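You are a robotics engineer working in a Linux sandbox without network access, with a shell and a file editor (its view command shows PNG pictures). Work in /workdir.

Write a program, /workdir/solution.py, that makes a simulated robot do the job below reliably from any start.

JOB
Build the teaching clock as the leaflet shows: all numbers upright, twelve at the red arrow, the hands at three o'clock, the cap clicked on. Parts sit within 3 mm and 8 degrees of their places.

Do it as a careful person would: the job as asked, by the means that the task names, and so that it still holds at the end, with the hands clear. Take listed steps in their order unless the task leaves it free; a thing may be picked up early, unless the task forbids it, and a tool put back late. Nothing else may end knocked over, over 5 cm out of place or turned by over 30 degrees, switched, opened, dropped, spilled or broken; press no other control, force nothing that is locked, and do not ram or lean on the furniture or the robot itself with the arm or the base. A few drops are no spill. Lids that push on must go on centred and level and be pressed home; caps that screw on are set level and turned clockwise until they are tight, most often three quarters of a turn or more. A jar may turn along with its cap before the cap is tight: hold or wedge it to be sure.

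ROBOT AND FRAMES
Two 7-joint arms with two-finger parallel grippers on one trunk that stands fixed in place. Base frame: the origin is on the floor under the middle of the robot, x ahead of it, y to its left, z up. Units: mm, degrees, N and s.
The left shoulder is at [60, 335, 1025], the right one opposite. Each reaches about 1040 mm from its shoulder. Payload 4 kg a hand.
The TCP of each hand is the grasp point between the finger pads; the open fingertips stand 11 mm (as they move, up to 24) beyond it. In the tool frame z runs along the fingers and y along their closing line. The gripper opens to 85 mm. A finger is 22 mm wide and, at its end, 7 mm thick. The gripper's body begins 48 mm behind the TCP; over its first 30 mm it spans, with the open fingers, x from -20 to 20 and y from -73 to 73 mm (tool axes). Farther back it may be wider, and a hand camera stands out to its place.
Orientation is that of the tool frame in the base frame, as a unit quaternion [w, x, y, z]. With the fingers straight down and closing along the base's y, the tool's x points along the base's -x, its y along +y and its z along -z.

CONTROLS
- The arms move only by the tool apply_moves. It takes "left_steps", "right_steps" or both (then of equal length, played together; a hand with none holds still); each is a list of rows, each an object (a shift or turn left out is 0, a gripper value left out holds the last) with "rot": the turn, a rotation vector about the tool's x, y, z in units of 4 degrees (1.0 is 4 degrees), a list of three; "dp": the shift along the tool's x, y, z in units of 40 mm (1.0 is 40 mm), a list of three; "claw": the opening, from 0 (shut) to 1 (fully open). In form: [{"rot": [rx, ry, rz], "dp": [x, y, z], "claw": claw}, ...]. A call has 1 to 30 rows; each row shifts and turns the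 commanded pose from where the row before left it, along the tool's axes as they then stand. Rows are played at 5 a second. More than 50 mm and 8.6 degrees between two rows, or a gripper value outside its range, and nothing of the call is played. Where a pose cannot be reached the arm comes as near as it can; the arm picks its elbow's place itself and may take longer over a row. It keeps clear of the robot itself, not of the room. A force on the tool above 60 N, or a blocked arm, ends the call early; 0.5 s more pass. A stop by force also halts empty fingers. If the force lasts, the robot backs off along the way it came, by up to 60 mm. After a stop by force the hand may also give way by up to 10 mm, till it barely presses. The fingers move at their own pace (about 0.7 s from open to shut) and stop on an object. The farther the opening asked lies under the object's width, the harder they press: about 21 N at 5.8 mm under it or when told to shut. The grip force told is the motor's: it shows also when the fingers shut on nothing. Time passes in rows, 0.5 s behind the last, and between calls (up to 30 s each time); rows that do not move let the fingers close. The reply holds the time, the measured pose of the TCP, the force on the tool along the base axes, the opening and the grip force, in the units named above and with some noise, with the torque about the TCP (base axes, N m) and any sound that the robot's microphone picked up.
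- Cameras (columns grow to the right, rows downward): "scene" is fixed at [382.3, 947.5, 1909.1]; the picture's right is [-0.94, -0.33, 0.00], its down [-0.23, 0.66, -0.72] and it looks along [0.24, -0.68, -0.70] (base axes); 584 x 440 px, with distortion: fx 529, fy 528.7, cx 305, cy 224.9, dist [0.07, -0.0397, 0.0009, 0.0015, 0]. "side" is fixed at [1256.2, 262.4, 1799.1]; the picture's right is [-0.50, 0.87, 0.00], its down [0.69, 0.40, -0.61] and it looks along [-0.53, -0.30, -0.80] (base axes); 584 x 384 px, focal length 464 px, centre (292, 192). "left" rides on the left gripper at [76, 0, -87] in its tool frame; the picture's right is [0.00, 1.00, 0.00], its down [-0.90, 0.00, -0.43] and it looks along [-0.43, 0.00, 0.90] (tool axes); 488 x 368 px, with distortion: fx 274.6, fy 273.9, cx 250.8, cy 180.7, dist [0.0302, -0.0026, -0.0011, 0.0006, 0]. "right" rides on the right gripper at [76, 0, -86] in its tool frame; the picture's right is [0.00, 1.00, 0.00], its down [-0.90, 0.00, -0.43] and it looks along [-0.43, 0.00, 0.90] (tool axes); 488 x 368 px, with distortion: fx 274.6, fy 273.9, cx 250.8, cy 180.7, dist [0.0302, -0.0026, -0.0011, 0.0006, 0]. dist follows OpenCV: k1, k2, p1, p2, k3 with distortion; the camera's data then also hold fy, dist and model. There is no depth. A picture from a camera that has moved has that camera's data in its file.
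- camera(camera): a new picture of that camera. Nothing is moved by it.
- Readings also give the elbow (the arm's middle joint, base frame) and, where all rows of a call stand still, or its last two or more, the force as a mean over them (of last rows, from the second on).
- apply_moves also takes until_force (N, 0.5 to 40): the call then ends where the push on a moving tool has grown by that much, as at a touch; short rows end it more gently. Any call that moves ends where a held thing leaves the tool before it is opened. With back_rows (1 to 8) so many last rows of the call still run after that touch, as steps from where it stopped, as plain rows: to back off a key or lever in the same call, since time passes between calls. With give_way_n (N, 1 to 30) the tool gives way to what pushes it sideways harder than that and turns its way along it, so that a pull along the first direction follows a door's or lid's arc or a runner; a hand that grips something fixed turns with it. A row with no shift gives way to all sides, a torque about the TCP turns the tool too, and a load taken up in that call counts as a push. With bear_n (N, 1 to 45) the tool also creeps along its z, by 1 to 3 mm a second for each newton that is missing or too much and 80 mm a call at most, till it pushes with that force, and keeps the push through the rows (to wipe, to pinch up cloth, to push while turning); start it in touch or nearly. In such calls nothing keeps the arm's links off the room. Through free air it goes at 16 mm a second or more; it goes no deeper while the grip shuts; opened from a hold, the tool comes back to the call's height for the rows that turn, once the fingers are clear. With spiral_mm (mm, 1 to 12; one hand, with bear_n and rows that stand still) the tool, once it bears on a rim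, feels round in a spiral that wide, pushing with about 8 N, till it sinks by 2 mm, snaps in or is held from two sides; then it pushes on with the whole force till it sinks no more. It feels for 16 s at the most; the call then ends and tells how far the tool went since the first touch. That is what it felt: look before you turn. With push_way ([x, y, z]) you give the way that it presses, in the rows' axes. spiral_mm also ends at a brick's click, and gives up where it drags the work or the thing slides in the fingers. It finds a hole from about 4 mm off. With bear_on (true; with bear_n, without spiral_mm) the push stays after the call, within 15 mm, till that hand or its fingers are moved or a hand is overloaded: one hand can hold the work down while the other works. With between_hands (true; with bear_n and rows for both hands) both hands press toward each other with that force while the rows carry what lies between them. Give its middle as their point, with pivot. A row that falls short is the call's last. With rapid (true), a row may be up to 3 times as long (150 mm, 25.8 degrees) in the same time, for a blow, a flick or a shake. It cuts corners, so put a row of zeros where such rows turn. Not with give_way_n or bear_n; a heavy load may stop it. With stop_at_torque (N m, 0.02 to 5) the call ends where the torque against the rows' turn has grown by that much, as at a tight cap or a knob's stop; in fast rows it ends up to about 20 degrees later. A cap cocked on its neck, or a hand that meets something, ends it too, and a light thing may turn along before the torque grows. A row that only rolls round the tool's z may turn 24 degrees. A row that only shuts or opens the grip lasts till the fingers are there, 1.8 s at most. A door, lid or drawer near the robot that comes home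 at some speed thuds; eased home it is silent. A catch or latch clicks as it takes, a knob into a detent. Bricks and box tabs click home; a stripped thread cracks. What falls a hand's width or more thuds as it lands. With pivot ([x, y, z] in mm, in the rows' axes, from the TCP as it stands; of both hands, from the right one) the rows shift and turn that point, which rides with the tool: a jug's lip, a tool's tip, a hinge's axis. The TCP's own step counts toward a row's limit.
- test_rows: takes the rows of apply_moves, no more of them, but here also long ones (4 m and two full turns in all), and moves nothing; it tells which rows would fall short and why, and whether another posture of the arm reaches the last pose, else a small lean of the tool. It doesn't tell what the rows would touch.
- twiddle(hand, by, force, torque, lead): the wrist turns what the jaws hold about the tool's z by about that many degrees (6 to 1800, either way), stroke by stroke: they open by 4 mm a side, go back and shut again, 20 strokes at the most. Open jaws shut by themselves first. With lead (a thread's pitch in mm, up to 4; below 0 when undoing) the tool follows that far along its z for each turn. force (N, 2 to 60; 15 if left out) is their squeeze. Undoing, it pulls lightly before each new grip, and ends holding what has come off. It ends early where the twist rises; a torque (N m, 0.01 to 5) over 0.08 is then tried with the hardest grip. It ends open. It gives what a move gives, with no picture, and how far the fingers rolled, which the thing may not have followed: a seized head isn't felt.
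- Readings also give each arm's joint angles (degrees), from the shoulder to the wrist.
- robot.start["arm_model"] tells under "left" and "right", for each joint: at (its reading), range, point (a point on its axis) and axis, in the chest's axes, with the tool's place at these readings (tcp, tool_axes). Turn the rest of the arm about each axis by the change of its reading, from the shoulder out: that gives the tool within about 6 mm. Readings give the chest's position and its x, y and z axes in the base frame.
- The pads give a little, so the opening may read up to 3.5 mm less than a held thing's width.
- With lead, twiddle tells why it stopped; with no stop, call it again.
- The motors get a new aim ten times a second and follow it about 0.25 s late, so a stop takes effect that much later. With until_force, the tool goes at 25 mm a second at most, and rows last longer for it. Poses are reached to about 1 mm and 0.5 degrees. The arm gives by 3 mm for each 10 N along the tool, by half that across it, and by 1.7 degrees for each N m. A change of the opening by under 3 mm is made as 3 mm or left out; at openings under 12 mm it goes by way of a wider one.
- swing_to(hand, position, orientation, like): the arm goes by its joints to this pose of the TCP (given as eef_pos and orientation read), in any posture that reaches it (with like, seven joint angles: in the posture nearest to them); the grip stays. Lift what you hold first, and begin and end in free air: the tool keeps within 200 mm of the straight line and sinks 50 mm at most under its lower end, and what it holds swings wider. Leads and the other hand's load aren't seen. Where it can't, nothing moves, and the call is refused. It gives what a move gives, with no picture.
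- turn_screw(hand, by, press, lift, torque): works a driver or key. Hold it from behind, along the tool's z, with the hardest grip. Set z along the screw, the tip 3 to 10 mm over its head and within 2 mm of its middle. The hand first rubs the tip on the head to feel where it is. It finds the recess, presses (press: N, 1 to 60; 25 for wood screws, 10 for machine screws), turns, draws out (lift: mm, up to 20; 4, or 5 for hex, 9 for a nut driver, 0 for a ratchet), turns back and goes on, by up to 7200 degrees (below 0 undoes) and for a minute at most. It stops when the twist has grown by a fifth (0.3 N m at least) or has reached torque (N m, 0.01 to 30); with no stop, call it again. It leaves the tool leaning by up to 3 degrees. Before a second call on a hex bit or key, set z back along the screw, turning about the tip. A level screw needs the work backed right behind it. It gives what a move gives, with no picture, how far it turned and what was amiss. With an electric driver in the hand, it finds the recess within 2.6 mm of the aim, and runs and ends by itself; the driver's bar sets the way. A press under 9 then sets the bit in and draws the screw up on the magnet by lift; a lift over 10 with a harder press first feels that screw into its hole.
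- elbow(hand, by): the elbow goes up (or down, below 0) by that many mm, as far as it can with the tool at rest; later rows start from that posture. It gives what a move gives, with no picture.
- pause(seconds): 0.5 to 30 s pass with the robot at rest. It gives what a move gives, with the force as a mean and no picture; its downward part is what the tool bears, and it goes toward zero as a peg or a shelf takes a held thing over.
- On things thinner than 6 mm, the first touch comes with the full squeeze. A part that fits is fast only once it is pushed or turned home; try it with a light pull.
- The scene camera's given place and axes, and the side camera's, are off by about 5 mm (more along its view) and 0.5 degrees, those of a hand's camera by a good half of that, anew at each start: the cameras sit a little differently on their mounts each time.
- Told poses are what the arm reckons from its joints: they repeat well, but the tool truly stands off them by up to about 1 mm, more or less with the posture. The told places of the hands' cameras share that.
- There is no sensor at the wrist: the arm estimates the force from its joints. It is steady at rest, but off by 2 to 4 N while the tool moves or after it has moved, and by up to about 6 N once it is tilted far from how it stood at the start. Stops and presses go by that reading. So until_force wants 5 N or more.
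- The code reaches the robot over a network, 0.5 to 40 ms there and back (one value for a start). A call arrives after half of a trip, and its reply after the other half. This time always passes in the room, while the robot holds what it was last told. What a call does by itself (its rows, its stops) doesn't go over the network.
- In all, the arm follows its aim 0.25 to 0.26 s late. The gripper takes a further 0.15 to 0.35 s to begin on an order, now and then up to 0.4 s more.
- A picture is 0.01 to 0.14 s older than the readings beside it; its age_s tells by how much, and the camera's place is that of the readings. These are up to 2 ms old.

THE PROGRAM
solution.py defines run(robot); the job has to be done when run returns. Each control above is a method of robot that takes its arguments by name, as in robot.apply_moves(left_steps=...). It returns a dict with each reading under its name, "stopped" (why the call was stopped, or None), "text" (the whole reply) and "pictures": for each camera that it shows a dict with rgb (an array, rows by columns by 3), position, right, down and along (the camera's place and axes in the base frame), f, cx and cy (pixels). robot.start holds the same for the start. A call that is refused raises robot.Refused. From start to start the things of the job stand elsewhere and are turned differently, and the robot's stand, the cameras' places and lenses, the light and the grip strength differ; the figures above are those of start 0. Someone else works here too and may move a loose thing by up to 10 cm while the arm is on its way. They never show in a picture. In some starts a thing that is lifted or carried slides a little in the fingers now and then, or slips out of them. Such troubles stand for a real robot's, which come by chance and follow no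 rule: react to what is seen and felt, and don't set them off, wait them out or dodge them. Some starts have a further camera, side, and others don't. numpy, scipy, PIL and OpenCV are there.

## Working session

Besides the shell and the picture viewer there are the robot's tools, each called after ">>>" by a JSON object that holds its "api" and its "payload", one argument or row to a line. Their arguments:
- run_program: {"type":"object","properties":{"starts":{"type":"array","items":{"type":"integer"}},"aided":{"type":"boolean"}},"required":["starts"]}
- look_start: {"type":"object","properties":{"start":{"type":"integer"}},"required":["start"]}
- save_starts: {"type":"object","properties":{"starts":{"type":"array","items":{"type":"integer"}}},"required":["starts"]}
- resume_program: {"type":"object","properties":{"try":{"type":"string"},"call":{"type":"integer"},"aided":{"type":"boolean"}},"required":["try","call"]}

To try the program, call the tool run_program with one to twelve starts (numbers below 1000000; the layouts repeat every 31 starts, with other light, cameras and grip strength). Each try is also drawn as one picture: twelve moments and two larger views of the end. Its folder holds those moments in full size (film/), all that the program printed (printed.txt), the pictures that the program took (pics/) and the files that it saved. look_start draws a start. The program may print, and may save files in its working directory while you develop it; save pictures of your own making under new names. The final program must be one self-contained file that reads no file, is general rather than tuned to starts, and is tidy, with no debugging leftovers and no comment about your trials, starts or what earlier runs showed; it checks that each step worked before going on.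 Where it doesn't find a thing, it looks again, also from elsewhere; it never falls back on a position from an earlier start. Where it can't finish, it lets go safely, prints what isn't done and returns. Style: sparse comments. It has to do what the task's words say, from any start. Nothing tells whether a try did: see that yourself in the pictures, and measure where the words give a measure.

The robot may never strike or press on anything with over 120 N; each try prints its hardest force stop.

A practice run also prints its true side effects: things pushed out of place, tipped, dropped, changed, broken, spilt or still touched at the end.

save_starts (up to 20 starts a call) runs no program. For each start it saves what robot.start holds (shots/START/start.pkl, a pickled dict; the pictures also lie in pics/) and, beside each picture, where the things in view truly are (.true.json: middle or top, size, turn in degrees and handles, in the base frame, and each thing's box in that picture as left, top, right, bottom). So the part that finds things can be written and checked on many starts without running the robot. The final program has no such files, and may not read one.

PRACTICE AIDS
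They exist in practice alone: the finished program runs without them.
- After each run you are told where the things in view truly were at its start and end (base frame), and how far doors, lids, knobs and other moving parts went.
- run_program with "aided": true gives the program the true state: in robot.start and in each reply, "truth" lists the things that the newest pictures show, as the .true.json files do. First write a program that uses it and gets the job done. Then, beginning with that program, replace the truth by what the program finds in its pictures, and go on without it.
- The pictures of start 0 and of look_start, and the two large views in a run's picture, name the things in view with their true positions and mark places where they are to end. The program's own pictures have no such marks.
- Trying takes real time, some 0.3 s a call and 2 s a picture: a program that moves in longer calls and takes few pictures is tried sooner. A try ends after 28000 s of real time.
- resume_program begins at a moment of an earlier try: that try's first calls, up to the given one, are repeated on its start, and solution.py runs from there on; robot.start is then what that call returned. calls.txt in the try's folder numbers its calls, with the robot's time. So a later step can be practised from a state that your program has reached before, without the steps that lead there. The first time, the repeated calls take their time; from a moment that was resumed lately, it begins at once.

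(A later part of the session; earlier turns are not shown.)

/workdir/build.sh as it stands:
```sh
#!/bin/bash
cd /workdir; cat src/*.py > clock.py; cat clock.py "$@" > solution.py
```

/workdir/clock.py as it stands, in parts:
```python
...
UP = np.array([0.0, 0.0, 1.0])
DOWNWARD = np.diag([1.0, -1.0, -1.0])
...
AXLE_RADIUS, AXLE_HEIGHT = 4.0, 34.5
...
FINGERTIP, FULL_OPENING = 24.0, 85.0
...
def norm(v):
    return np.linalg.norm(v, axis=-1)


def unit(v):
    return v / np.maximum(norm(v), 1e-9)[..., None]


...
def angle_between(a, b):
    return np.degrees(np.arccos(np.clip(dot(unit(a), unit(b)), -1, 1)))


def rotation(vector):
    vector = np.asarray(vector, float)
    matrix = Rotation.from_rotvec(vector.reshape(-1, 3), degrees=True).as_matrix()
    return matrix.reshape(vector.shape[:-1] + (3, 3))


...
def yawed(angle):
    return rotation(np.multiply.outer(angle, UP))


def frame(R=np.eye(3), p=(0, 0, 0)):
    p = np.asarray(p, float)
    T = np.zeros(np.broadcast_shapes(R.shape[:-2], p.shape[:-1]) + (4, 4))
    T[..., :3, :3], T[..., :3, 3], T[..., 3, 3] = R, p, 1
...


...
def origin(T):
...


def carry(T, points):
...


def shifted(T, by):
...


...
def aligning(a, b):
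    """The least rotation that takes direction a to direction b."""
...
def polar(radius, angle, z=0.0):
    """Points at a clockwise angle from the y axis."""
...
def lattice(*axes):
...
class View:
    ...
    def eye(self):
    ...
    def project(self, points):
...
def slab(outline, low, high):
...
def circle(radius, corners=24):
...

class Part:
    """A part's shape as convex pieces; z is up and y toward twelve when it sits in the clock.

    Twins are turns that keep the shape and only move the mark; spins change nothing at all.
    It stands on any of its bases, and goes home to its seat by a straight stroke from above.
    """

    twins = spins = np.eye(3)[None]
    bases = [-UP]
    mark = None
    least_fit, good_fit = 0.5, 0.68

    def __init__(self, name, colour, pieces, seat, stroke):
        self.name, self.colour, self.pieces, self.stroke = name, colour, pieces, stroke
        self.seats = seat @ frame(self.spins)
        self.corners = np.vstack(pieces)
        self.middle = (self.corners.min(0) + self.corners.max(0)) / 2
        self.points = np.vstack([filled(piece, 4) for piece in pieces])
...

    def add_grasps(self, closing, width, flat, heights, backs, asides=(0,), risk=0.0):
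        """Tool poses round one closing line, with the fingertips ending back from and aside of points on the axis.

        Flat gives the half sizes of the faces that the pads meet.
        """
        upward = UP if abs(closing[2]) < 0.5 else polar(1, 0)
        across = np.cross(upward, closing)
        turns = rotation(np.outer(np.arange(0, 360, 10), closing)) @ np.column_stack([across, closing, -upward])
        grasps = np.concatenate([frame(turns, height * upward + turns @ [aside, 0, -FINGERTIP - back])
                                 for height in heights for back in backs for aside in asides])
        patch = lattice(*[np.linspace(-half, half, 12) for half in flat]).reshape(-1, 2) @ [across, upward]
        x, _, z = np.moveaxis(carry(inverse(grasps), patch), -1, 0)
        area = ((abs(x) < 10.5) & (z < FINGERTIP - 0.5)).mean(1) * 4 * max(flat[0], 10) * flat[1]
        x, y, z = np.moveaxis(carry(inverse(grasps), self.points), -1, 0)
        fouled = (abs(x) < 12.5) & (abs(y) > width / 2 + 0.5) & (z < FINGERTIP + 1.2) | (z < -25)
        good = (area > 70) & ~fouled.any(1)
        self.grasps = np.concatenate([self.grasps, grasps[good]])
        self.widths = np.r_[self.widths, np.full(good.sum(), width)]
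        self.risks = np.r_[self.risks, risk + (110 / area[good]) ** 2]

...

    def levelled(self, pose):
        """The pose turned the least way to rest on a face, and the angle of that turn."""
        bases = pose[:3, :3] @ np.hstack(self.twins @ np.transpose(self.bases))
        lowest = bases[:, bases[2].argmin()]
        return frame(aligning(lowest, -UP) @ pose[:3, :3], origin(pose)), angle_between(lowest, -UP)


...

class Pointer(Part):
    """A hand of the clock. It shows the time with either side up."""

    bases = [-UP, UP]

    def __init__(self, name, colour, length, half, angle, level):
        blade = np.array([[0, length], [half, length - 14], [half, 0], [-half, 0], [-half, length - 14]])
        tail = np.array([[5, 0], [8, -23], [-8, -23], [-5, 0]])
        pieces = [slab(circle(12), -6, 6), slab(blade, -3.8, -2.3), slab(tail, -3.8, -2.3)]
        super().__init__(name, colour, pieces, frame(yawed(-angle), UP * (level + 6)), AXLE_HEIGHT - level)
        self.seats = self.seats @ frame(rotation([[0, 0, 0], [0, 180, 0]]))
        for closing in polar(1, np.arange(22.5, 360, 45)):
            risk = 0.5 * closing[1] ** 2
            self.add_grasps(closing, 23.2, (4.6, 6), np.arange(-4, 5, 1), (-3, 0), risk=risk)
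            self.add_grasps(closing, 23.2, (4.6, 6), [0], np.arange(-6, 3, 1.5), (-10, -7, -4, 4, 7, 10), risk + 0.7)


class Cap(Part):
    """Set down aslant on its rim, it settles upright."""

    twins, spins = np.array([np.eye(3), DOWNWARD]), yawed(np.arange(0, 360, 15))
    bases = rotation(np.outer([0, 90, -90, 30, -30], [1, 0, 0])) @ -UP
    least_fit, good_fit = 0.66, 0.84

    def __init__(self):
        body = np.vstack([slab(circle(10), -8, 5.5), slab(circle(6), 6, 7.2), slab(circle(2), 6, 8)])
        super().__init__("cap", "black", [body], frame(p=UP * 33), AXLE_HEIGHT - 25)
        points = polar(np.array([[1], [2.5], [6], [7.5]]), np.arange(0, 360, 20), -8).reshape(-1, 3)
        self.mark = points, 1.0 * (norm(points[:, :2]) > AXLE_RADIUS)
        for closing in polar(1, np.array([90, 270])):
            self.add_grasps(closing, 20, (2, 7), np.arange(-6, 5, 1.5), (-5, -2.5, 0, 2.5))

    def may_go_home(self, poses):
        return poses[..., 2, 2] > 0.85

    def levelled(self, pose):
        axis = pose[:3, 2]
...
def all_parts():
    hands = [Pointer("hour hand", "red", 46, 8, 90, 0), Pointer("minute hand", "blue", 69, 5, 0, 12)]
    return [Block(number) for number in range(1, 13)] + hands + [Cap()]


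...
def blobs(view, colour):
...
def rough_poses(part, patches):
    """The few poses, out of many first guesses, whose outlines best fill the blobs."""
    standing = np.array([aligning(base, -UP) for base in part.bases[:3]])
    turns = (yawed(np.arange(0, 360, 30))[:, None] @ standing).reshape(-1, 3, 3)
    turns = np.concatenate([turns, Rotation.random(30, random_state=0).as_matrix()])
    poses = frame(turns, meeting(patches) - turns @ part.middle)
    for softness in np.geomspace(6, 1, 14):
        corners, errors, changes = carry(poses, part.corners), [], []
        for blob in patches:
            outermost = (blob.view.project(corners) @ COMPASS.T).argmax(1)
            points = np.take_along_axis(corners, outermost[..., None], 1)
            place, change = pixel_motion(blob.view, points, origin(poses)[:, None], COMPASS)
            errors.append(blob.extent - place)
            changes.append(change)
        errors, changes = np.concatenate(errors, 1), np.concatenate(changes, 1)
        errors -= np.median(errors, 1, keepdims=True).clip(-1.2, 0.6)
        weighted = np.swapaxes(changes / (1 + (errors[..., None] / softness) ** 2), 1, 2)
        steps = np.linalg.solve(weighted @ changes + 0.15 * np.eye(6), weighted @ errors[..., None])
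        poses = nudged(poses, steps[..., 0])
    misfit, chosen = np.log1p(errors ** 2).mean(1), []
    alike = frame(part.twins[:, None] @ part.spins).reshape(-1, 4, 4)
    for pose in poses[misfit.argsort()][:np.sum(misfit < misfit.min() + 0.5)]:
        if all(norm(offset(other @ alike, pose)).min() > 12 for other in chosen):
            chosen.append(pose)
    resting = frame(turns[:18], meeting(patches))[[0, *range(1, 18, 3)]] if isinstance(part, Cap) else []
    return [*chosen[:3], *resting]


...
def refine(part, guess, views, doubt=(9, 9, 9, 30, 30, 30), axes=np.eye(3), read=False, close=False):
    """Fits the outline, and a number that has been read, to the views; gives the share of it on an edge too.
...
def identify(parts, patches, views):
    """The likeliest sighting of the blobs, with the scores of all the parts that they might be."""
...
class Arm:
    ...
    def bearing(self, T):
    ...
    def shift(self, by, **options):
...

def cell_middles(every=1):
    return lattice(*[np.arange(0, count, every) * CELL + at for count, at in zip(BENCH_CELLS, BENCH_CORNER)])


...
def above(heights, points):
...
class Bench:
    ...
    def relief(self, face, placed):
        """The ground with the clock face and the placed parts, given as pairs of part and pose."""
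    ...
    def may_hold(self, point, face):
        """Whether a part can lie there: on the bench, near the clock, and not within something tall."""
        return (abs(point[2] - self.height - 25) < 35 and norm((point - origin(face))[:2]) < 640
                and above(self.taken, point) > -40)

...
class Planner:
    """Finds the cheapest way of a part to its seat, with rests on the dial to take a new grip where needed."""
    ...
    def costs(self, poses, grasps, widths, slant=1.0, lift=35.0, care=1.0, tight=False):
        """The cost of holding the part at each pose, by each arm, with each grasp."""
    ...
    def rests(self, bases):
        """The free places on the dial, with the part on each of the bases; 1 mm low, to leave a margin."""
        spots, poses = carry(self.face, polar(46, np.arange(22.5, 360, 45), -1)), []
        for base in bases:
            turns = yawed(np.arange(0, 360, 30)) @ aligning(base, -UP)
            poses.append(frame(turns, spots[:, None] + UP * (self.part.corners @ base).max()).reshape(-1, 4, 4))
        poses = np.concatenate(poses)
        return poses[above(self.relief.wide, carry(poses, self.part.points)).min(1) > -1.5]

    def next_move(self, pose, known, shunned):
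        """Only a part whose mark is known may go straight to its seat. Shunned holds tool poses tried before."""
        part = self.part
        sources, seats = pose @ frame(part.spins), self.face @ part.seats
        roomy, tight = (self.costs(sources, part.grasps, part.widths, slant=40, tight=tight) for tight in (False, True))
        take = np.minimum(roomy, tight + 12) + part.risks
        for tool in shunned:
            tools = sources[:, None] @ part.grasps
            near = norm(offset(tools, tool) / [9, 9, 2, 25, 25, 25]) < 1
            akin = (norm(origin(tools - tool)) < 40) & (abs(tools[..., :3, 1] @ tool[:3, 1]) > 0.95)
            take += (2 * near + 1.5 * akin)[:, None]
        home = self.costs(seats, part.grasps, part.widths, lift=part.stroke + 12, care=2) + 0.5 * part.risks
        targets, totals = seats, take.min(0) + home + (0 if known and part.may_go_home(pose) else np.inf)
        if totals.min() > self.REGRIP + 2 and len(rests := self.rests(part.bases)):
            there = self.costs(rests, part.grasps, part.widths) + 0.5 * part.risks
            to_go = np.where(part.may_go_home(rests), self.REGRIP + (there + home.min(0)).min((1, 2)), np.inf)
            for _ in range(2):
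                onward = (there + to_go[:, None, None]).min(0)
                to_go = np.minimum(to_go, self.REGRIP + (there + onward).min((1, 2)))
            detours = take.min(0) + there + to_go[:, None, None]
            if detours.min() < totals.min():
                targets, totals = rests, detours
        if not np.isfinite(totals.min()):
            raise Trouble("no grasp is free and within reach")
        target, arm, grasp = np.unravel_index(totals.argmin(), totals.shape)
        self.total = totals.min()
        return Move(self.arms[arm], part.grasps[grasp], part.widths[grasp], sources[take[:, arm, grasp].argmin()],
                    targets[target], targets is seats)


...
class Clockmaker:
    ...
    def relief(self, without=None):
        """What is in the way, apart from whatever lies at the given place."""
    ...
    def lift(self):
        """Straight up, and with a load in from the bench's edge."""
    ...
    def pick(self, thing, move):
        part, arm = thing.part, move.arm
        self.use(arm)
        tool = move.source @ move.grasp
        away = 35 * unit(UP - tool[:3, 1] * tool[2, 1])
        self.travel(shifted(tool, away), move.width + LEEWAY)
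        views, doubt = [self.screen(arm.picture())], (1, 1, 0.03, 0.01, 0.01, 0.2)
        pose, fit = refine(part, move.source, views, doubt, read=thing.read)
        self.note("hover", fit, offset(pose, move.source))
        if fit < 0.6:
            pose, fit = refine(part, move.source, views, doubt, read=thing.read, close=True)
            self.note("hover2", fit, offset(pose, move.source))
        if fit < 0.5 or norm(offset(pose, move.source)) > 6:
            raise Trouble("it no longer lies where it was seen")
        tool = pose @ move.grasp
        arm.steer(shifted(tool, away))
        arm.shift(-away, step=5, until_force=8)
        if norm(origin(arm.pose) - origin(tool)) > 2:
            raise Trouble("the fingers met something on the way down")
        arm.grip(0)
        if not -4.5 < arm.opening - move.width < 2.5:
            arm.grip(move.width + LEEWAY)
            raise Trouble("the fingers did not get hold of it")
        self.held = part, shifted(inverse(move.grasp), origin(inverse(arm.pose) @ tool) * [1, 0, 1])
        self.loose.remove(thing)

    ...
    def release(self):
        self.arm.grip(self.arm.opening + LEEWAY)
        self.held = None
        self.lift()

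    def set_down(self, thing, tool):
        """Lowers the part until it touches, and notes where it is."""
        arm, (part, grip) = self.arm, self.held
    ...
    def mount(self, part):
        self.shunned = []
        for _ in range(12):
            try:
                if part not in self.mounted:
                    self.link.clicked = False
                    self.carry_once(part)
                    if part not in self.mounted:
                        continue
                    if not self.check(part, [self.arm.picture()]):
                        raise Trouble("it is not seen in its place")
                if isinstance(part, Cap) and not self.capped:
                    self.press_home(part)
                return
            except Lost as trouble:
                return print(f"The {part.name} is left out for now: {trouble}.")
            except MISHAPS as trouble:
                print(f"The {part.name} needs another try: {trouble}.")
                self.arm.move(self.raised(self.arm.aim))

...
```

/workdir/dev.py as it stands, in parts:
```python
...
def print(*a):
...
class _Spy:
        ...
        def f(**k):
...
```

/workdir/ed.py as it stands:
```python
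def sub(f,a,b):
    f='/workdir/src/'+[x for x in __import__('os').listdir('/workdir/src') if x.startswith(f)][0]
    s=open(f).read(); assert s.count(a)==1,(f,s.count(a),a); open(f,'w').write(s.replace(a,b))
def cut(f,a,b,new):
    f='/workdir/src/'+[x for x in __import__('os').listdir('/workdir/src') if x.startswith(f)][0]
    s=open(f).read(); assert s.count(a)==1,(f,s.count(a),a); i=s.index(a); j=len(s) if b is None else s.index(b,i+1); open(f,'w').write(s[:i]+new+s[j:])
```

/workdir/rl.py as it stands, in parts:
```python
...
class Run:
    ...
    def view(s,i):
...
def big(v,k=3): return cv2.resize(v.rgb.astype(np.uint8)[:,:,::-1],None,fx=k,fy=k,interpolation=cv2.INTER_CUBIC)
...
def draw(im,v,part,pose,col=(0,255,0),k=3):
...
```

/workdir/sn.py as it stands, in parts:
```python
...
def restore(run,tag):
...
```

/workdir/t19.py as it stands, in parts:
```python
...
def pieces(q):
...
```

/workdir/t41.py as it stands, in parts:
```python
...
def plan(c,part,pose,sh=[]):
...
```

View /workdir/tmp/a.png

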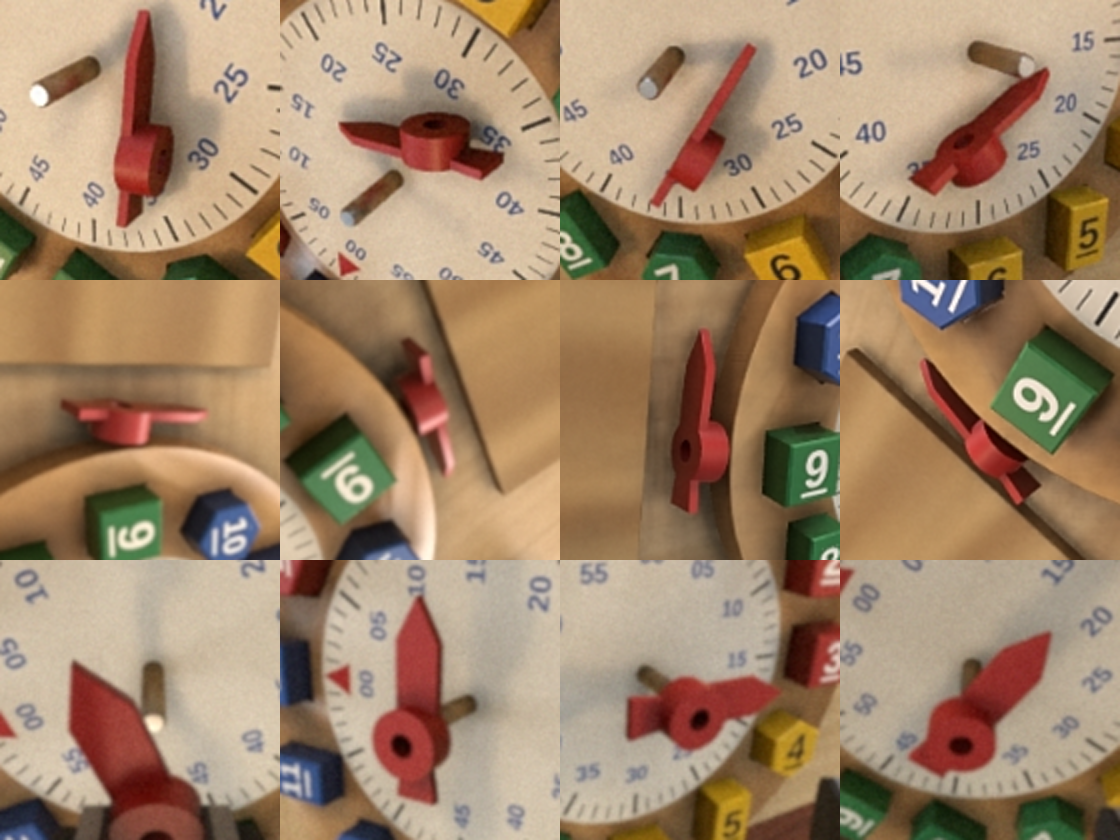

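```bash
cd /workdir && for s in 95 97 99 100 117 119 120 121 123 103; do echo "== $s: $(grep PRINT runs/019_start$s/dev.txt | grep -v -E 'left the tool|no grasp' | sed -E 's/^\[[0-9]+ (#[0-9]+)\] PRINT The /\1 /; s/ needs another try//' | cut -c1-70 | tr '\n' '|' | cut -c1-900)"; done; echo; grep -h -E "inspect (hour|minute)" runs/01[5-9]*/dev.txt | awk '{for(i=1;i<=NF;i++) if($i=="tilt") t=$(i+1); b=(t<5?"0":t<45?"tilt":t<135?"edge":"flip"); n[b]++; s[b]+=$6} END{for(k in n) print k,n[k],s[k]/n[k]}'; grep -E "inspect (hour|minute).*tilt 1[3-8][0-9]" runs/01[5-9]*/dev.txt | cut -c6-130
```

```text
== 95: #833 hour hand: it sits so in the fingers that they would touch the cl|#1134 cap is left out for now: it is not to be seen.|#1270 cap is left out for now: it is not to be seen.|#1413 cap is left out for now: it is not to be seen.|[2088 #1417] PRINT Stopped: the leaflet's next step cannot follow|
== 97: #196 block 4: it no longer lies where it was seen.|#736 block 10: the fingers did not get hold of it.|#1058 hour hand: it sits so in the fingers that they would touch the c|
== 99: #888 cap: it no longer lies where it was seen.|#1116 cap is left out for now: it is not to be seen.|#1223 cap is left out for now: it is not to be seen.|#1353 cap is left out for now: it is not to be seen.|[2000 #1359] PRINT Stopped: the leaflet's next step cannot follow|
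== 100: 
== 117: 
== 119: #32 right camera is not measured yet: the dial is not where it was see|
== 120: 
== 121: [1913 #1205] PRINT Stopped: the leaflet's next step cannot follow|
== 123: #300 block 5: it no longer lies where it was seen.|#932 hour hand is left out for now: it is not to be seen.|#1014 hour hand is left out for now: it is not to be seen.|#1096 hour hand is left out for now: it is not to be seen.|[1624 #1096] PRINT Stopped: the leaflet's next step cannot follow|
== 103: #9 left camera is not measured yet: the dial is not where it was seen.|#707 hour hand is left out for now: it is not to be seen.|#777 hour hand is left out for now: it is not to be seen.|#847 hour hand is left out for now: it is not to be seen.|[1162 #847] PRINT Stopped: the leaflet's next step cannot follow|

edge 64 0.691562
flip 10 0.781
0 128 0.847891
tilt 102 0.751471
019_start120/dev.txt:[745 #524] inspect hour hand 0.80 0.80 True 0 [605.5  15.8 878.9] tilt 180 ('red', array([619.7,  34.7, 
019_start95/dev.txt:[1157 #790] inspect hour hand 0.82 0.82 True 0 [603.7 -22.  878.3] tilt 180 ('red', array([601.5, -32.9, 
019_start95/dev.txt:[1188 #816] inspect hour hand 0.85 0.85 True 0 [635.7   1.1 879.1] tilt 180 ('red', array([635. ,  13. , 
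019_start95/dev.txt:[1216 #838] inspect hour hand 0.84 0.84 True 0 [635.4   0.2 878.9] tilt 180 ('red', array([632.8,  -7.8, 
019_start95/dev.txt:[1306 #912] inspect minute hand 0.72 0.72 True 0 [ 661.  -135.2  868.9] tilt 165 ('blue', array([ 661. , 
019_start97/dev.txt:[1540 #989] inspect hour hand 0.74 0.74 True 0 [695.2 126.9 862. ] tilt 154 ('red', array([688.6, 119. , 
019_start97/dev.txt:[1562 #1004] inspect hour hand 0.74 0.74 True 0 [688.3 126.8 862.3] tilt 151 ('red', array([691.9, 133.3,
019_start97/dev.txt:[1590 #1025] inspect hour hand 0.74 0.74 True 0 [652.5 -42.5 878.2] tilt 180 ('red', array([640.5, -43.7,
019_start97/dev.txt:[1618 #1043] inspect hour hand 0.77 0.77 True 0 [644.2 -23.9 878.4] tilt 180 ('red', array([633.3, -17. ,
019_start97/dev.txt:[1645 #1063] inspect hour hand 0.79 0.79 True 0 [643.9 -24.8 878.4] tilt 180 ('red', array([639.8, -34.1,
```

```bash
cd /workdir && grep -E "inspect (hour|minute).*tilt ([4-9][0-9]|1[0-2][0-9]) " runs/01[5-9]*/dev.txt | awk -F: '{print $1}' | uniq -c; grep -E -A1 "inspect (hour|minute).*tilt ([4-9][0-9]|1[0-2][0-9]) " runs/019_start{95,97,99,100,117,119,120}/dev.txt | cut -c6-135 | head -24; cat > t44.py <<'E'
from rl import *
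R=Run('019_start121'); part=C.all_parts()[12]
idx=[i for i in range(840,885) if R.log[i][0]=='camera']
views=[R.view(i) for i in idx]; print(len(views), {v.side for v in views})
pat=[min(C.blobs(v,'red'),key=lambda b:C.norm(np.cross(b.ray,np.array([605,105,882.])-v.eye))) for v in views]
t=C.identify([part],pat[:4],views[:4]); print(t.fit)
def mk(lo,hi,h=6):
    p=C.all_parts()[12]
    for k in (1,2):
        q=p.pieces[k]; q[:,2]=np.where(q[:,2]<-3,lo,hi)
    p.pieces[0][:,2]*=h/6
    return p
res=[]
for lo,hi in [(-3.8,-2.3),(-4.5,-1.5),(-5,-2),(-6,-3),(-5.5,-2.5),(-6,-2),(-6,-4),(-5,-3),(-4,-1),(-4.5,-2.5)]:
    p=mk(lo,hi); pose,fit=C.refine(p,t.pose,[C.copy(v) for v in views]); pose2,fit2=C.refine(p,pose,[C.copy(v) for v in views],close=True)
    print(lo,hi,round(fit,3),round(fit2,3),C.origin(pose)); res.append((fit,p,pose))
_,p,pose=max(res,key=lambda r:r[0]); out=[]
for v in views[:8]:
    im=big(v,4); draw(im,v,p,pose,k=4); c=((v.project(C.origin(pose)[None]+pose[:3,1]*10)[0])*4).astype(int)
    im=cv2.copyMakeBorder(im,200,200,200,200,0); out.append(im[c[1]+20:c[1]+380,c[0]+20:c[0]+380])
cv2.imwrite('tmp/a.png',np.vstack([np.hstack(out[:4]),np.hstack(out[4:8])]))
E
python3 t44.py
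```

```text
     35 runs/015_start21/dev.txt
     33 runs/019_start121/dev.txt
20 {'left'}
0.6149915975614654
-3.8 -2.3 0.639 0.727 [600.93 109.46 883.01]
-4.5 -1.5 0.739 0.784 [601.39 109.68 882.8 ]
-5 -2 0.797 0.841 [601.13 109.56 882.87]
-6 -3 0.804 0.857 [600.65 109.34 882.77]
-5.5 -2.5 0.818 0.867 [600.9  109.45 882.87]
-6 -2 0.849 0.925 [600.84 109.46 882.63]
-6 -4 0.644 0.688 [600.62 109.33 882.71]
-5 -3 0.673 0.704 [600.93 109.5  883.02]
-4 -1 0.666 0.707 [601.56 109.75 882.75]
-4.5 -2.5 0.663 0.705 [600.99 109.49 883.01]
```

View /workdir/tmp/a.png

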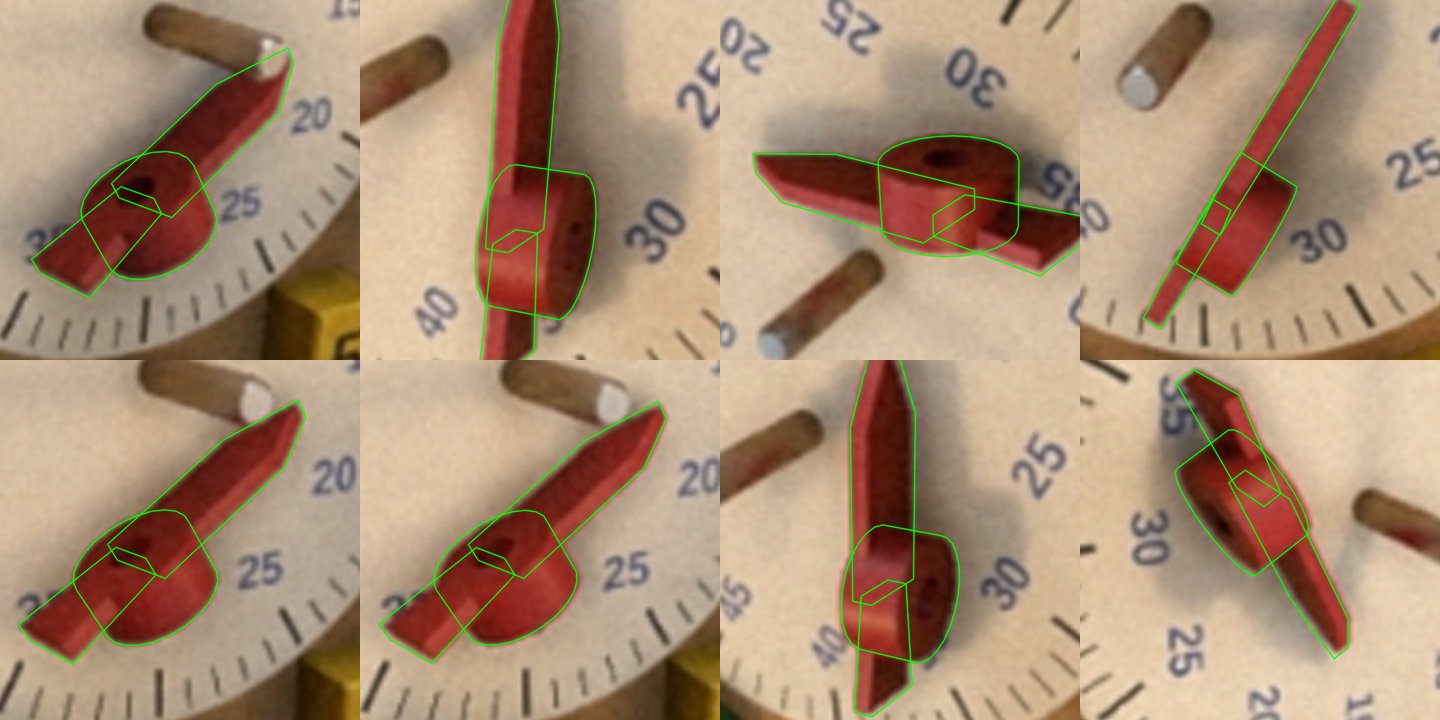

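```bash
cd /workdir && cat > t45.py <<'E'
from rl import *
import re,glob,sys
def sets(name,runs):
    out=[]
    for run,lim in runs:
        L=[l for l in open(f'runs/{run}/dev.txt') if f'inspect {name}' in l][lim]; R=Run(run)
        for l in L:
            i=int(re.search(r'#(\d+)',l)[1]); p=np.array(re.search(r'\[\s*([-\d.]+)\s+([-\d.]+)\s+([-\d.]+)\s*\] tilt',l).groups(),float)
            idx=[k for k in range(i-12,i) if R.log[k][0]=='camera'][-(4 if run=='019_start121' else 2):]; views=[R.view(k) for k in idx]
            part=C.all_parts()[12+(name[0]=='m')]
            pat=[min(C.blobs(v,part.colour),key=lambda b:C.norm(np.cross(b.ray,p-v.eye))) for v in views]
            out.append((views,C.identify([part],pat,views).pose))
    return out
def mk(name,q):
    p=PARTS[12+(name[0]=='m')]; L,sh,hf,h0,lo,hi,tl,tw,t0,r,h=q
    blade=np.array([[0,L],[hf,sh],[h0,0],[-h0,0],[-hf,sh]]); tail=np.array([[t0,0],[tw,-tl],[-tw,-tl],[-t0,0]])
    p.pieces=[C.slab(C.circle(r),-6,h),C.slab(blade,lo,hi),C.slab(tail,lo,hi)]; return p
PARTS=C.all_parts()
name=sys.argv[1]
runs=[('018_start%d'%s,slice(0,1)) for s in (94,101,111,112,116)]
if name[0]=='h': runs+=[('019_start121',slice(3,5)),('019_start120',slice(1,2)),('019_start97',slice(1,3))]
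else: runs+=[('019_start95',slice(0,3)),('019_start100',slice(0,3))]
S=sets(name,runs)
q=np.array([46,32,8,8,-6,-2,23,8,5,12,6.] if name[0]=='h' else [69,55,5,5,-6,-2,23,8,5,12,6.])
def score(q,upd=False):
    p=mk(name,q); f=[]
    for k,(v,pose) in enumerate(S):
        a,fit=C.refine(p,pose,[C.copy(x) for x in v],close=True); f.append(fit)
        if upd: S[k]=(v,a)
    return np.mean(f)
score(q,True); best=score(q,True); print(len(S),best)
for step in (1,.5,.25):
    for k in range(len(q)):
        for s in (step,-step):
            while True:
                t=q.copy(); t[k]+=s; f=score(t)
                if f>best+0.0007: q,best=t,f
                else: break
    best=score(q,True); print(step,q,round(best,3))
E
(timeout 560 python3 t45.py "hour hand" > tmp/h.txt 2>&1 &) ; timeout 560 python3 t45.py "minute hand" 2>&1 | tail -5; sleep 5; tail -5 tmp/h.txt
```

```text
11 0.8734103237585185
1 [69. 55.  5.  5. -6. -2. 23.  8.  5. 12.  6.] 0.874
0.5 [68.5 55.   5.   5.  -6.  -2.5 23.   8.   5.  12.   6. ] 0.877
0.25 [68.5 55.   5.   5.  -6.  -2.5 23.   8.   5.  12.   6. ] 0.876
10 0.8050222735393071
1 [45. 30.  7.  8. -6. -2. 23.  8.  5. 12.  6.] 0.817
0.5 [44.5 31.5  7.   8.5 -6.  -2.  23.   8.   5.  12.   6. ] 0.833
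0.25 [44.5 31.5  7.   8.5 -6.  -2.  23.   8.   5.  12.   6. ] 0.832
```

```bash
cd /workdir && python3 - <<'E'
from ed import *
cut('d_','class Pointer(Part):','    def levelled(self, pose):\n        axis','''class Pointer(Part):
    """A hand of the clock: a hub with a blade and a tail at its foot."""

    bases = [-UP, UP, polar(1, 90), polar(1, 270)]
    slants = [*aslant(40, np.arange(22.5, 360, 45)), *aslant(65, np.array([157.5, 202.5]))]

    def __init__(self, name, colour, length, half, root, angle, level):
        blade = np.array([[0, length], [half, length - 13.5], [root, 0], [-root, 0], [-half, length - 13.5]])
        tail = np.array([[5, 0], [8, -23], [-8, -23], [-5, 0]])
        pieces = [slab(circle(12), -6, 6), slab(blade, -6, -2.2), slab(tail, -6, -2.2)]
        super().__init__(name, colour, pieces, frame(yawed(-angle), UP * (level + 6)), AXLE_HEIGHT - level)
        for closing in polar(1, np.arange(22.5, 360, 45)):
            risk = 0.5 * closing[1] ** 2
            self.add_grasps(closing, 23.2, (4.6, 6), np.arange(-4, 5, 1), (-3, 0), risk=risk)
            self.add_grasps(closing, 23.2, (4.6, 6), [0], np.arange(-6, 3, 1.5), (-10, -7, -4, 4, 7, 10), risk + 0.7)
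        for end in (UP, -UP):
            self.add_grasps(end, 12, (9.5, 9.5), [0], (-4, 0), risk=1.0)


class Cap(Part):
    twins, spins = np.array([np.eye(3), DOWNWARD]), yawed(np.arange(0, 360, 15))
    bases, slants = [-UP, polar(1, 0), polar(1, 180)], [*aslant(30, np.array([0, 180]))]
    least_fit, good_fit = 0.66, 0.84

    def __init__(self):
        body = np.vstack([slab(circle(10), -8, 5.5), slab(circle(6), 6, 7.2), slab(circle(2), 6, 8)])
        super().__init__("cap", "black", [body], frame(p=UP * 33), AXLE_HEIGHT - 25)
        points = polar(np.array([[1], [2.5], [6], [7.5]]), np.arange(0, 360, 20), -8).reshape(-1, 3)
        self.mark = points, 1.0 * (norm(points[:, :2]) > AXLE_RADIUS)
        for closing in polar(1, np.array([90, 270])):
            self.add_grasps(closing, 20, (2, 7), np.arange(-6, 5, 1.5), (-5, -2.5, 0, 2.5))

    def may_go_home(self, poses):
        return poses[..., 2, 2] > 0.85

''')
sub('d_','''class Part:
''','''def aslant(tilt, bearings):
    """Downward as a part sees it that is tilted toward the bearings."""
    return polar(np.sin(np.radians(tilt)), bearings, -np.cos(np.radians(tilt)))


class Part:
''')
sub('d_','''    It stands on any of its bases, and goes home to its seat by a straight stroke from above.
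''','''    It stands on any of its bases, and settles upright when let go on one of its slants.
    It goes home to its seat by a straight stroke from above.
''')
sub('d_','''    bases = [-UP]
    mark = None''','''    bases, slants = [-UP], []
    mark = None''')
sub('d_','''(z < FINGERTIP + 1.2) | (z < -25)''','''(z < FINGERTIP + 1.2)
        fouled |= (abs(x) < 25) & (z < -25)''')
sub('d_','''[Pointer("hour hand", "red", 46, 8, 90, 0), Pointer("minute hand", "blue", 69, 5, 0, 12)]''','''[Pointer("hour hand", "red", 45, 7, 8.5, 90, 0), Pointer("minute hand", "blue", 68.5, 5, 5, 0, 12)]''')
sub('e_','part.bases[:3]','part.bases[:4]')
sub('g_','abs(point[2] - self.height - 25) < 35','abs(point[2] - self.height - 30) < 40')
sub('h_','''        if totals.min() > self.REGRIP + 2 and len(rests := self.rests(part.bases)):
            there = self.costs(rests, part.grasps, part.widths) + 0.5 * part.risks
            to_go = np.where(part.may_go_home(rests), self.REGRIP + (there + home.min(0)).min((1, 2)), np.inf)
            for _ in range(2):
                onward = (there + to_go[:, None, None]).min(0)
''','''        if totals.min() > self.REGRIP + 2 and len(stands := self.rests(part.bases)):
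            rests = np.concatenate([stands, self.rests(part.slants)])
            firm = np.arange(len(rests)) < len(stands)
            there = self.costs(rests, part.grasps, part.widths) + 0.5 * part.risks
            direct = np.where(part.may_go_home(rests), self.REGRIP + (there + home.min(0)).min((1, 2)), np.inf)
            to_go = np.where(firm, direct, direct[firm].min() + 1)
            for _ in range(2):
                onward = (there + to_go[:, None, None]).min(0)
''')
sub('h_','''-1)), []
''','''-1)), [np.zeros((0, 4, 4))]
''')
E
./build.sh dev.py ex4.py; cat > t46.py <<'E'
from t41 import *
def chain(c,part,pose):
    for i in range(5):
        try: m=plan(c,part,pose)
        except C.Trouble as e: print('   NONE'); return
        if m.final: return
        pose=C.shifted(m.target,0.5*C.UP); d=-pose[2,:3]
        if any(C.norm(d-s)<1e-3 for s in part.slants):
            pose=C.frame(C.aligning(pose[:3,2],C.UP)@pose[:3,:3],np.r_[pose[:2,3],c.face[2,3]+6])
if __name__=='__main__':
  rng=np.random.default_rng(0)
  for run,name in (('019_start121','hour hand'),('019_start120','minute hand')):
    c=restore(run,name); part=c.P[name]; c.loose=[t for t in c.loose if t.part is not part]
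    print(name,len(part.grasps))
    for base in (C.UP,C.polar(1,90)):
      for spot in ([-35,10,0],[10,260,-12],[-35,-30,0]):
        R=C.yawed(rng.uniform(0,360))@C.aligning(base,-C.UP); p=C.origin(c.face)+spot+C.UP*(part.corners@base).max()
        print(' ',base,spot); chain(c,part,C.frame(R,p))
E
/usr/bin/time -f %MkB python3 t46.py
```

```text
bash: /usr/bin/time: No such file or directory
```

```bash
cd /workdir && python3 t46.py
```

```text
hour hand 2928
  [0. 0. 1.] [-35, 10, 0]
   NONE
  [0. 0. 1.] [10, 260, -12]
   NONE
  [0. 0. 1.] [-35, -30, 0]
   NONE
  [1. 0. 0.] [-35, 10, 0]
   NONE
  [1. 0. 0.] [10, 260, -12]
   NONE
  [1. 0. 0.] [-35, -30, 0]
   NONE
minute hand 2884
  [0. 0. 1.] [-35, 10, 0]
   NONE
  [0. 0. 1.] [10, 260, -12]
   NONE
  [0. 0. 1.] [-35, -30, 0]
   NONE
  [1. 0. 0.] [-35, 10, 0]
   NONE
  [1. 0. 0.] [10, 260, -12]
   NONE
  [1. 0. 0.] [-35, -30, 0]
   NONE
```

```bash
cd /workdir && cat > t47.py <<'E'
from sn import *
c=restore('019_start121','hour hand'); part=c.P['hour hand']; c.loose=[t for t in c.loose if t.part is not part]
pl=C.Planner(c.arms,part,c.face,c.relief(),c.bench.clutter)
G=part.grasps
def desc(cost):
    g=np.flatnonzero(np.isfinite(cost).any((0,1)))
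    keys=sorted({(int(round(np.degrees(np.arctan2(G[k,0,1],G[k,1,1]))%180)) if abs(G[k,2,1])<.5 else -1,int(round(C.angle_between(-G[k,:3,2],C.UP)))) for k in g})
    d={}
    for a,b in keys: d.setdefault(a,[]).append(b)
    return {a:(min(b),max(b)) for a,b in d.items()}
print('all',desc(np.zeros((1,1,len(G)))))
for b in part.bases+part.slants:
    r=pl.rests([b]); print(np.round(b,2),len(r),desc(pl.costs(r,G,part.widths)) if len(r) else None, desc(pl.costs(r,G,part.widths,slant=40)) if len(r) and abs(b[0])>.9 else '')
E
python3 t47.py
```

```text
all {-1: (90, 90), 22: (0, 30), 23: (0, 30), 67: (140, 140), 68: (0, 180), 112: (0, 180), 113: (0, 170), 158: (0, 30)}
[-0. -0. -1.] 42 {22: (0, 30), 23: (0, 30), 68: (0, 50), 112: (0, 50), 113: (0, 50), 158: (0, 30)} 
[0. 0. 1.] 42 {67: (140, 140), 68: (130, 180), 112: (130, 180), 113: (130, 170)} 
[1. 0. 0.] 42 {-1: (90, 90)} {-1: (90, 90)}
[-1. -0.  0.] 44 {-1: (90, 90)} {-1: (90, 90)}
[ 0.2  0.6 -0.8] 67 {112: (0, 80), 113: (0, 80)} 
[ 0.6  0.2 -0.8] 49 {158: (0, 30)} 
[ 0.6 -0.2 -0.8] 65 {22: (0, 30), 23: (0, 30)} 
[ 0.2 -0.6 -0.8] 96 {68: (0, 80)} 
[-0.2 -0.6 -0.8] 96 {112: (0, 80), 113: (0, 80)} 
[-0.6 -0.2 -0.8] 65 {158: (0, 30)} 
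[-0.6  0.2 -0.8] 44 {22: (0, 30), 23: (0, 30)} 
[-0.2  0.6 -0.8] 69 {68: (0, 80)} 
[ 0.3 -0.8 -0.4] 96 {68: (10, 120)} 
[-0.3 -0.8 -0.4] 96 {112: (10, 80), 113: (10, 120)} 
```

```bash
cd /workdir && python3 - <<'E'
from ed import *
sub('d_','aslant(65,','aslant(70,')
sub('d_','(-10, -7, -4, 4, 7, 10)','(-11, -7, -4, 4, 7, 11)')
E
./build.sh dev.py ex4.py; python3 t47.py; python3 t46.py
```

```text
all {-1: (90, 90), 22: (0, 90), 23: (0, 90), 67: (140, 140), 68: (0, 180), 112: (0, 180), 113: (0, 170), 158: (0, 90)}
[-0. -0. -1.] 42 {22: (0, 30), 23: (0, 30), 68: (0, 40), 112: (0, 40), 113: (0, 40), 158: (0, 30)} 
[0. 0. 1.] 42 {67: (140, 140), 68: (140, 180), 112: (140, 180), 113: (140, 170)} 
[1. 0. 0.] 42 {-1: (90, 90)} {-1: (90, 90)}
[-1. -0.  0.] 44 {-1: (90, 90)} {-1: (90, 90)}
[ 0.2  0.6 -0.8] 67 {112: (0, 90), 113: (0, 80)} 
[ 0.6  0.2 -0.8] 49 {158: (0, 90)} 
[ 0.6 -0.2 -0.8] 65 {22: (0, 90), 23: (0, 80)} 
[ 0.2 -0.6 -0.8] 96 {68: (0, 90)} 
[-0.2 -0.6 -0.8] 96 {112: (0, 90), 113: (0, 90)} 
[-0.6 -0.2 -0.8] 65 {158: (0, 90)} 
[-0.6  0.2 -0.8] 44 {22: (0, 90), 23: (0, 90)} 
[-0.2  0.6 -0.8] 69 {68: (0, 90)} 
[ 0.4 -0.9 -0.3] 96 {68: (10, 120)} 
[-0.4 -0.9 -0.3] 96 {112: (10, 120), 113: (10, 120)} 
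hour hand 2936
  [0. 0. 1.] [-35, 10, 0]
   NONE
  [0. 0. 1.] [10, 260, -12]
   NONE
  [0. 0. 1.] [-35, -30, 0]
   NONE
  [1. 0. 0.] [-35, 10, 0]
   NONE
  [1. 0. 0.] [10, 260, -12]
   NONE
  [1. 0. 0.] [-35, -30, 0]
   NONE
minute hand 2880
  [0. 0. 1.] [-35, 10, 0]
   NONE
  [0. 0. 1.] [10, 260, -12]
   right rest cost 12.6 tilt 180->70 lean 60->50 [-3.1 -7.5 -8. ] at [ 17.6 -42.5  23.9] 3.1s
   left FINAL cost 1.2 tilt 0->0 lean 0->0 [ 0.  0. -3.] at [-0.  0. 18.] 0.1s
  [0. 0. 1.] [-35, -30, 0]
   right rest cost 24.8 tilt 180->70 lean 60->50 [-3.1 -7.5 -8. ] at [ 17.6 -42.5  23.9] 3.2s
   left FINAL cost 1.2 tilt 0->0 lean 0->0 [ 0.  0. -3.] at [-0.  0. 18.] 0.1s
  [1. 0. 0.] [-35, 10, 0]
   NONE
  [1. 0. 0.] [10, 260, -12]
   NONE
  [1. 0. 0.] [-35, -30, 0]
   NONE
```

```bash
cd /workdir && python3 - <<'E'
from ed import *
sub('d_','slants = [*aslant(40, np.arange(22.5, 360, 45)), *aslant(70, np.array([157.5, 202.5]))]','slants = [aslant(52, 90), aslant(52, 270), aslant(70, 180)]')
sub('d_','[*aslant(30, np.array([0, 180]))]','[aslant(30, 0), aslant(30, 180)]')
sub('d_','''def aslant(tilt, bearings):
    """Downward as a part sees it that is tilted toward the bearings."""
    return polar(np.sin(np.radians(tilt)), bearings, -np.cos(np.radians(tilt)))''','''def aslant(tilt, bearing):
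    """The downward direction in the frame of a part that is tilted toward that bearing."""
    return polar(np.sin(np.radians(tilt)), bearing, -np.cos(np.radians(tilt)))''')
sub('d_','(-11, -7, -4, 4, 7, 11)','(-10, -7, -4, 4, 7, 10)')
sub('d_','''        for end in (UP, -UP):
            self.add_grasps(end, 12, (9.5, 9.5), [0], (-4, 0), risk=1.0)
''','''        for sign in (1, -1):
            self.add_grasps(sign * UP, 12, (9.5, 9.5), [0], (-4, 0, 3), risk=1.0)
            self.add_grasps(polar(sign, 90), half + root, (8, 3), (-6, -4, -2), (-6, -3, 0), risk=2.0, along=27)
''')
cut('d_','    def add_grasps(','        x, _, z = np.moveaxis','''    def add_grasps(self, closing, width, flat, heights, backs, asides=(0,), risk=0.0, along=0.0):
        """Tool poses round one closing line, with the fingertips ending back from and aside of points on the axis.

        Flat gives the half sizes of the faces that the pads meet, round the part's origin or another middle.
        """
        upward = UP if abs(closing[2]) < 0.5 else polar(1, 0)
        across = np.cross(upward, closing)
        turns = rotation(np.outer(np.arange(0, 360, 10), closing)) @ np.column_stack([across, closing, -upward])
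        grasps = np.concatenate([frame(turns, middle + height * upward + turns @ [aside, 0, -FINGERTIP - back])
                                 for height in heights for back in backs for aside in asides])
        patch = middle + lattice(*[np.linspace(-half, half, 12) for half in flat]).reshape(-1, 2) @ [across, upward]
''')
sub('d_','risk=0.0, along=0.0):','risk=0.0, middle=np.zeros(3)):')
sub('d_','''            self.add_grasps(polar(sign, 90), half + root, (8, 3), (-6, -4, -2), (-6, -3, 0), risk=2.0, along=27)
''','''            self.add_grasps(polar(sign, 90), half + root, (8, 3), (-2, 0, 2), (-6, -3, 0), risk=2.0,
                            middle=polar(27, 0, -4))
''')
sub('h_','''            there = self.costs(rests, part.grasps, part.widths) + 0.5 * part.risks
''','''            there = self.costs(rests, part.grasps, part.widths, np.where(firm, 1, 40)[:, None]) + 0.5 * part.risks
''')
sub('i_','''        away = 35 * unit(UP - tool[:3, 1] * tool[2, 1])
''','''        away = 35 * way_out(tool)
''')
sub('i_','''        self.held = None
        self.lift()
''','''        self.held = None
        if abs(self.arm.aim[2, 1]) > 0.2:
            self.arm.shift(25 * way_out(self.arm.aim), step=8)
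        self.lift()
''')
sub('g_','''def cell_middles(''','''def way_out(tool):
    """The steepest direction in the plane of the pads."""
    return unit(UP - tool[:3, 1] * tool[2, 1])


def cell_middles(''')
E
./build.sh dev.py ex4.py; python3 t47.py; python3 t46.py
```

```text
all {-1: (90, 90), 22: (0, 30), 23: (0, 30), 67: (140, 140), 68: (0, 180), 90: (0, 180), 112: (0, 180), 113: (0, 170), 158: (0, 30)}
[-0. -0. -1.] 42 {22: (0, 30), 23: (0, 30), 68: (0, 50), 112: (0, 50), 113: (0, 50), 158: (0, 30)} 
[0. 0. 1.] 42 {67: (140, 140), 68: (130, 180), 90: (150, 180), 112: (130, 180), 113: (130, 170)} 
[1. 0. 0.] 42 {-1: (90, 90)} {-1: (90, 90)}
[-1. -0.  0.] 44 {-1: (90, 90)} {-1: (90, 90)}
[ 0.8  0.  -0.6] 42 {} 
[-0.8 -0.  -0.6] 40 {} 
[ 0.  -0.9 -0.3] 96 {90: (10, 130)} 
hour hand 3302
  [0. 0. 1.] [-35, 10, 0]
   NONE
  [0. 0. 1.] [10, 260, -12]
   NONE
  [0. 0. 1.] [-35, -30, 0]
   NONE
  [1. 0. 0.] [-35, 10, 0]
   left rest cost 10.8 tilt 90->70 lean 40->53 [0. 0. 0.] at [-17.6 -42.5  22.7] 3.4s
   left FINAL cost 1.0 tilt 0->0 lean 0->0 [ 0.  0. -3.] at [-0. -0.  6.] 0.1s
  [1. 0. 0.] [10, 260, -12]
   left rest cost 12.1 tilt 90->52 lean 0->38 [-3.  0.  0.] at [-42.5 -17.6  12.2] 3.6s
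   left FINAL cost 1.0 tilt 0->0 lean 0->0 [ 0.  0. -3.] at [-0. -0.  6.] 0.1s
  [1. 0. 0.] [-35, -30, 0]
   left rest cost 12.2 tilt 90->52 lean 0->38 [-3.  0.  0.] at [-42.5 -17.6  12.2] 3.7s
   left FINAL cost 1.0 tilt 0->0 lean 0->0 [ 0.  0. -3.] at [-0. -0.  6.] 0.1s
minute hand 3228
  [0. 0. 1.] [-35, 10, 0]
   NONE
  [0. 0. 1.] [10, 260, -12]
   right rest cost 16.1 tilt 180->70 lean 50->60 [ 0.  24.7 -4.1] at [ 17.6 -42.5  22.7] 1.6s
   left FINAL cost 1.0 tilt 0->0 lean 0->0 [ 0.  0. -3.] at [-0.  0. 18.] 0.1s
  [0. 0. 1.] [-35, -30, 0]
   left rest cost 28.2 tilt 180->70 lean 50->60 [ 0.  24.7 -4.1] at [17.6 42.5 22.7] 1.6s
   right FINAL cost 1.9 tilt 0->0 lean 0->0 [ 0.  0. -3.] at [-0.  0. 18.] 0.1s
  [1. 0. 0.] [-35, 10, 0]
   left rest cost 10.7 tilt 90->70 lean 50->44 [0. 0. 0.] at [17.6 42.5 22.7] 1.5s
   left FINAL cost 1.4 tilt 0->0 lean 10->10 [ 0.2  0.5 -1. ] at [-0.  0. 18.] 0.1s
  [1. 0. 0.] [10, 260, -12]
   left rest cost 12.1 tilt 90->52 lean 0->38 [-3.  0.  0.] at [-42.5 -17.6  12.2] 1.5s
   left FINAL cost 1.3 tilt 0->0 lean 0->0 [ 0.  0. -2.] at [-0.  0. 18.] 0.1s
  [1. 0. 0.] [-35, -30, 0]
   right rest cost 12.3 tilt 90->52 lean 0->38 [-3.  0.  0.] at [-17.6 -42.5  12.2] 1.6s
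   left FINAL cost 0.9 tilt 0->0 lean 0->0 [ 0.  0. -3.] at [-0.  0. 18.] 0.1s
```

```bash
cd /workdir && cat > t48.py <<'E'
from sn import *
for part in C.all_parts()[12:14]:
    G=part.grasps; k=np.flatnonzero((abs(G[:,0,1])>.99)&(G[:,0,1]>0))
    ang=np.round(np.degrees(np.arctan2(-G[k,1,2],-G[k,2,2])))
    for a in (120,130,140,150):
        kk=k[ang==a]; tips=C.carry(G[kk],np.array([[0,0,24.]]))[:,0]
        low=6-tips[:,2]-11*np.sin(np.radians(a))
        print(part.name,a,[(round(t[1]),round(l,1),round(r,1)) for t,l,r in zip(tips.tolist(),low.tolist(),part.risks[kk].tolist())])
E
python3 t48.py
```

```text
hour hand 120 [(22, -0.5, 3.3), (24, 1.0, 4.4), (22, -2.5, 3.1), (24, -1.0, 3.9), (22, -4.5, 3.0), (24, -3.0, 3.6)]
hour hand 130 [(22, -0.3, 3.3), (25, 1.6, 4.4), (22, -2.3, 3.0), (25, -0.4, 3.8), (22, -4.3, 2.9), (25, -2.4, 3.4)]
hour hand 140 [(23, 0.3, 3.2), (23, -1.7, 3.0), (25, 0.6, 3.6), (23, -3.7, 2.9), (25, -1.4, 3.2), (27, 0.9, 4.4)]
hour hand 150 [(24, 1.3, 3.1), (24, -0.7, 2.9), (26, 1.9, 3.4), (24, -2.7, 2.8), (26, -0.1, 3.0), (27, 2.5, 4.1)]
minute hand 120 [(22, -0.5, 3.3), (24, 1.0, 4.4), (22, -2.5, 3.1), (24, -1.0, 3.9), (22, -4.5, 3.0), (24, -3.0, 3.6)]
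minute hand 130 [(22, -0.3, 3.3), (25, 1.6, 4.4), (22, -2.3, 3.0), (25, -0.4, 3.8), (22, -4.3, 2.9), (25, -2.4, 3.4)]
minute hand 140 [(23, 0.3, 3.2), (23, -1.7, 3.0), (25, 0.6, 3.6), (23, -3.7, 2.9), (25, -1.4, 3.2), (27, 0.9, 4.4)]
minute hand 150 [(24, 1.3, 3.1), (24, -0.7, 2.9), (26, 1.9, 3.4), (24, -2.7, 2.8), (26, -0.1, 3.0), (27, 2.5, 4.1)]
```

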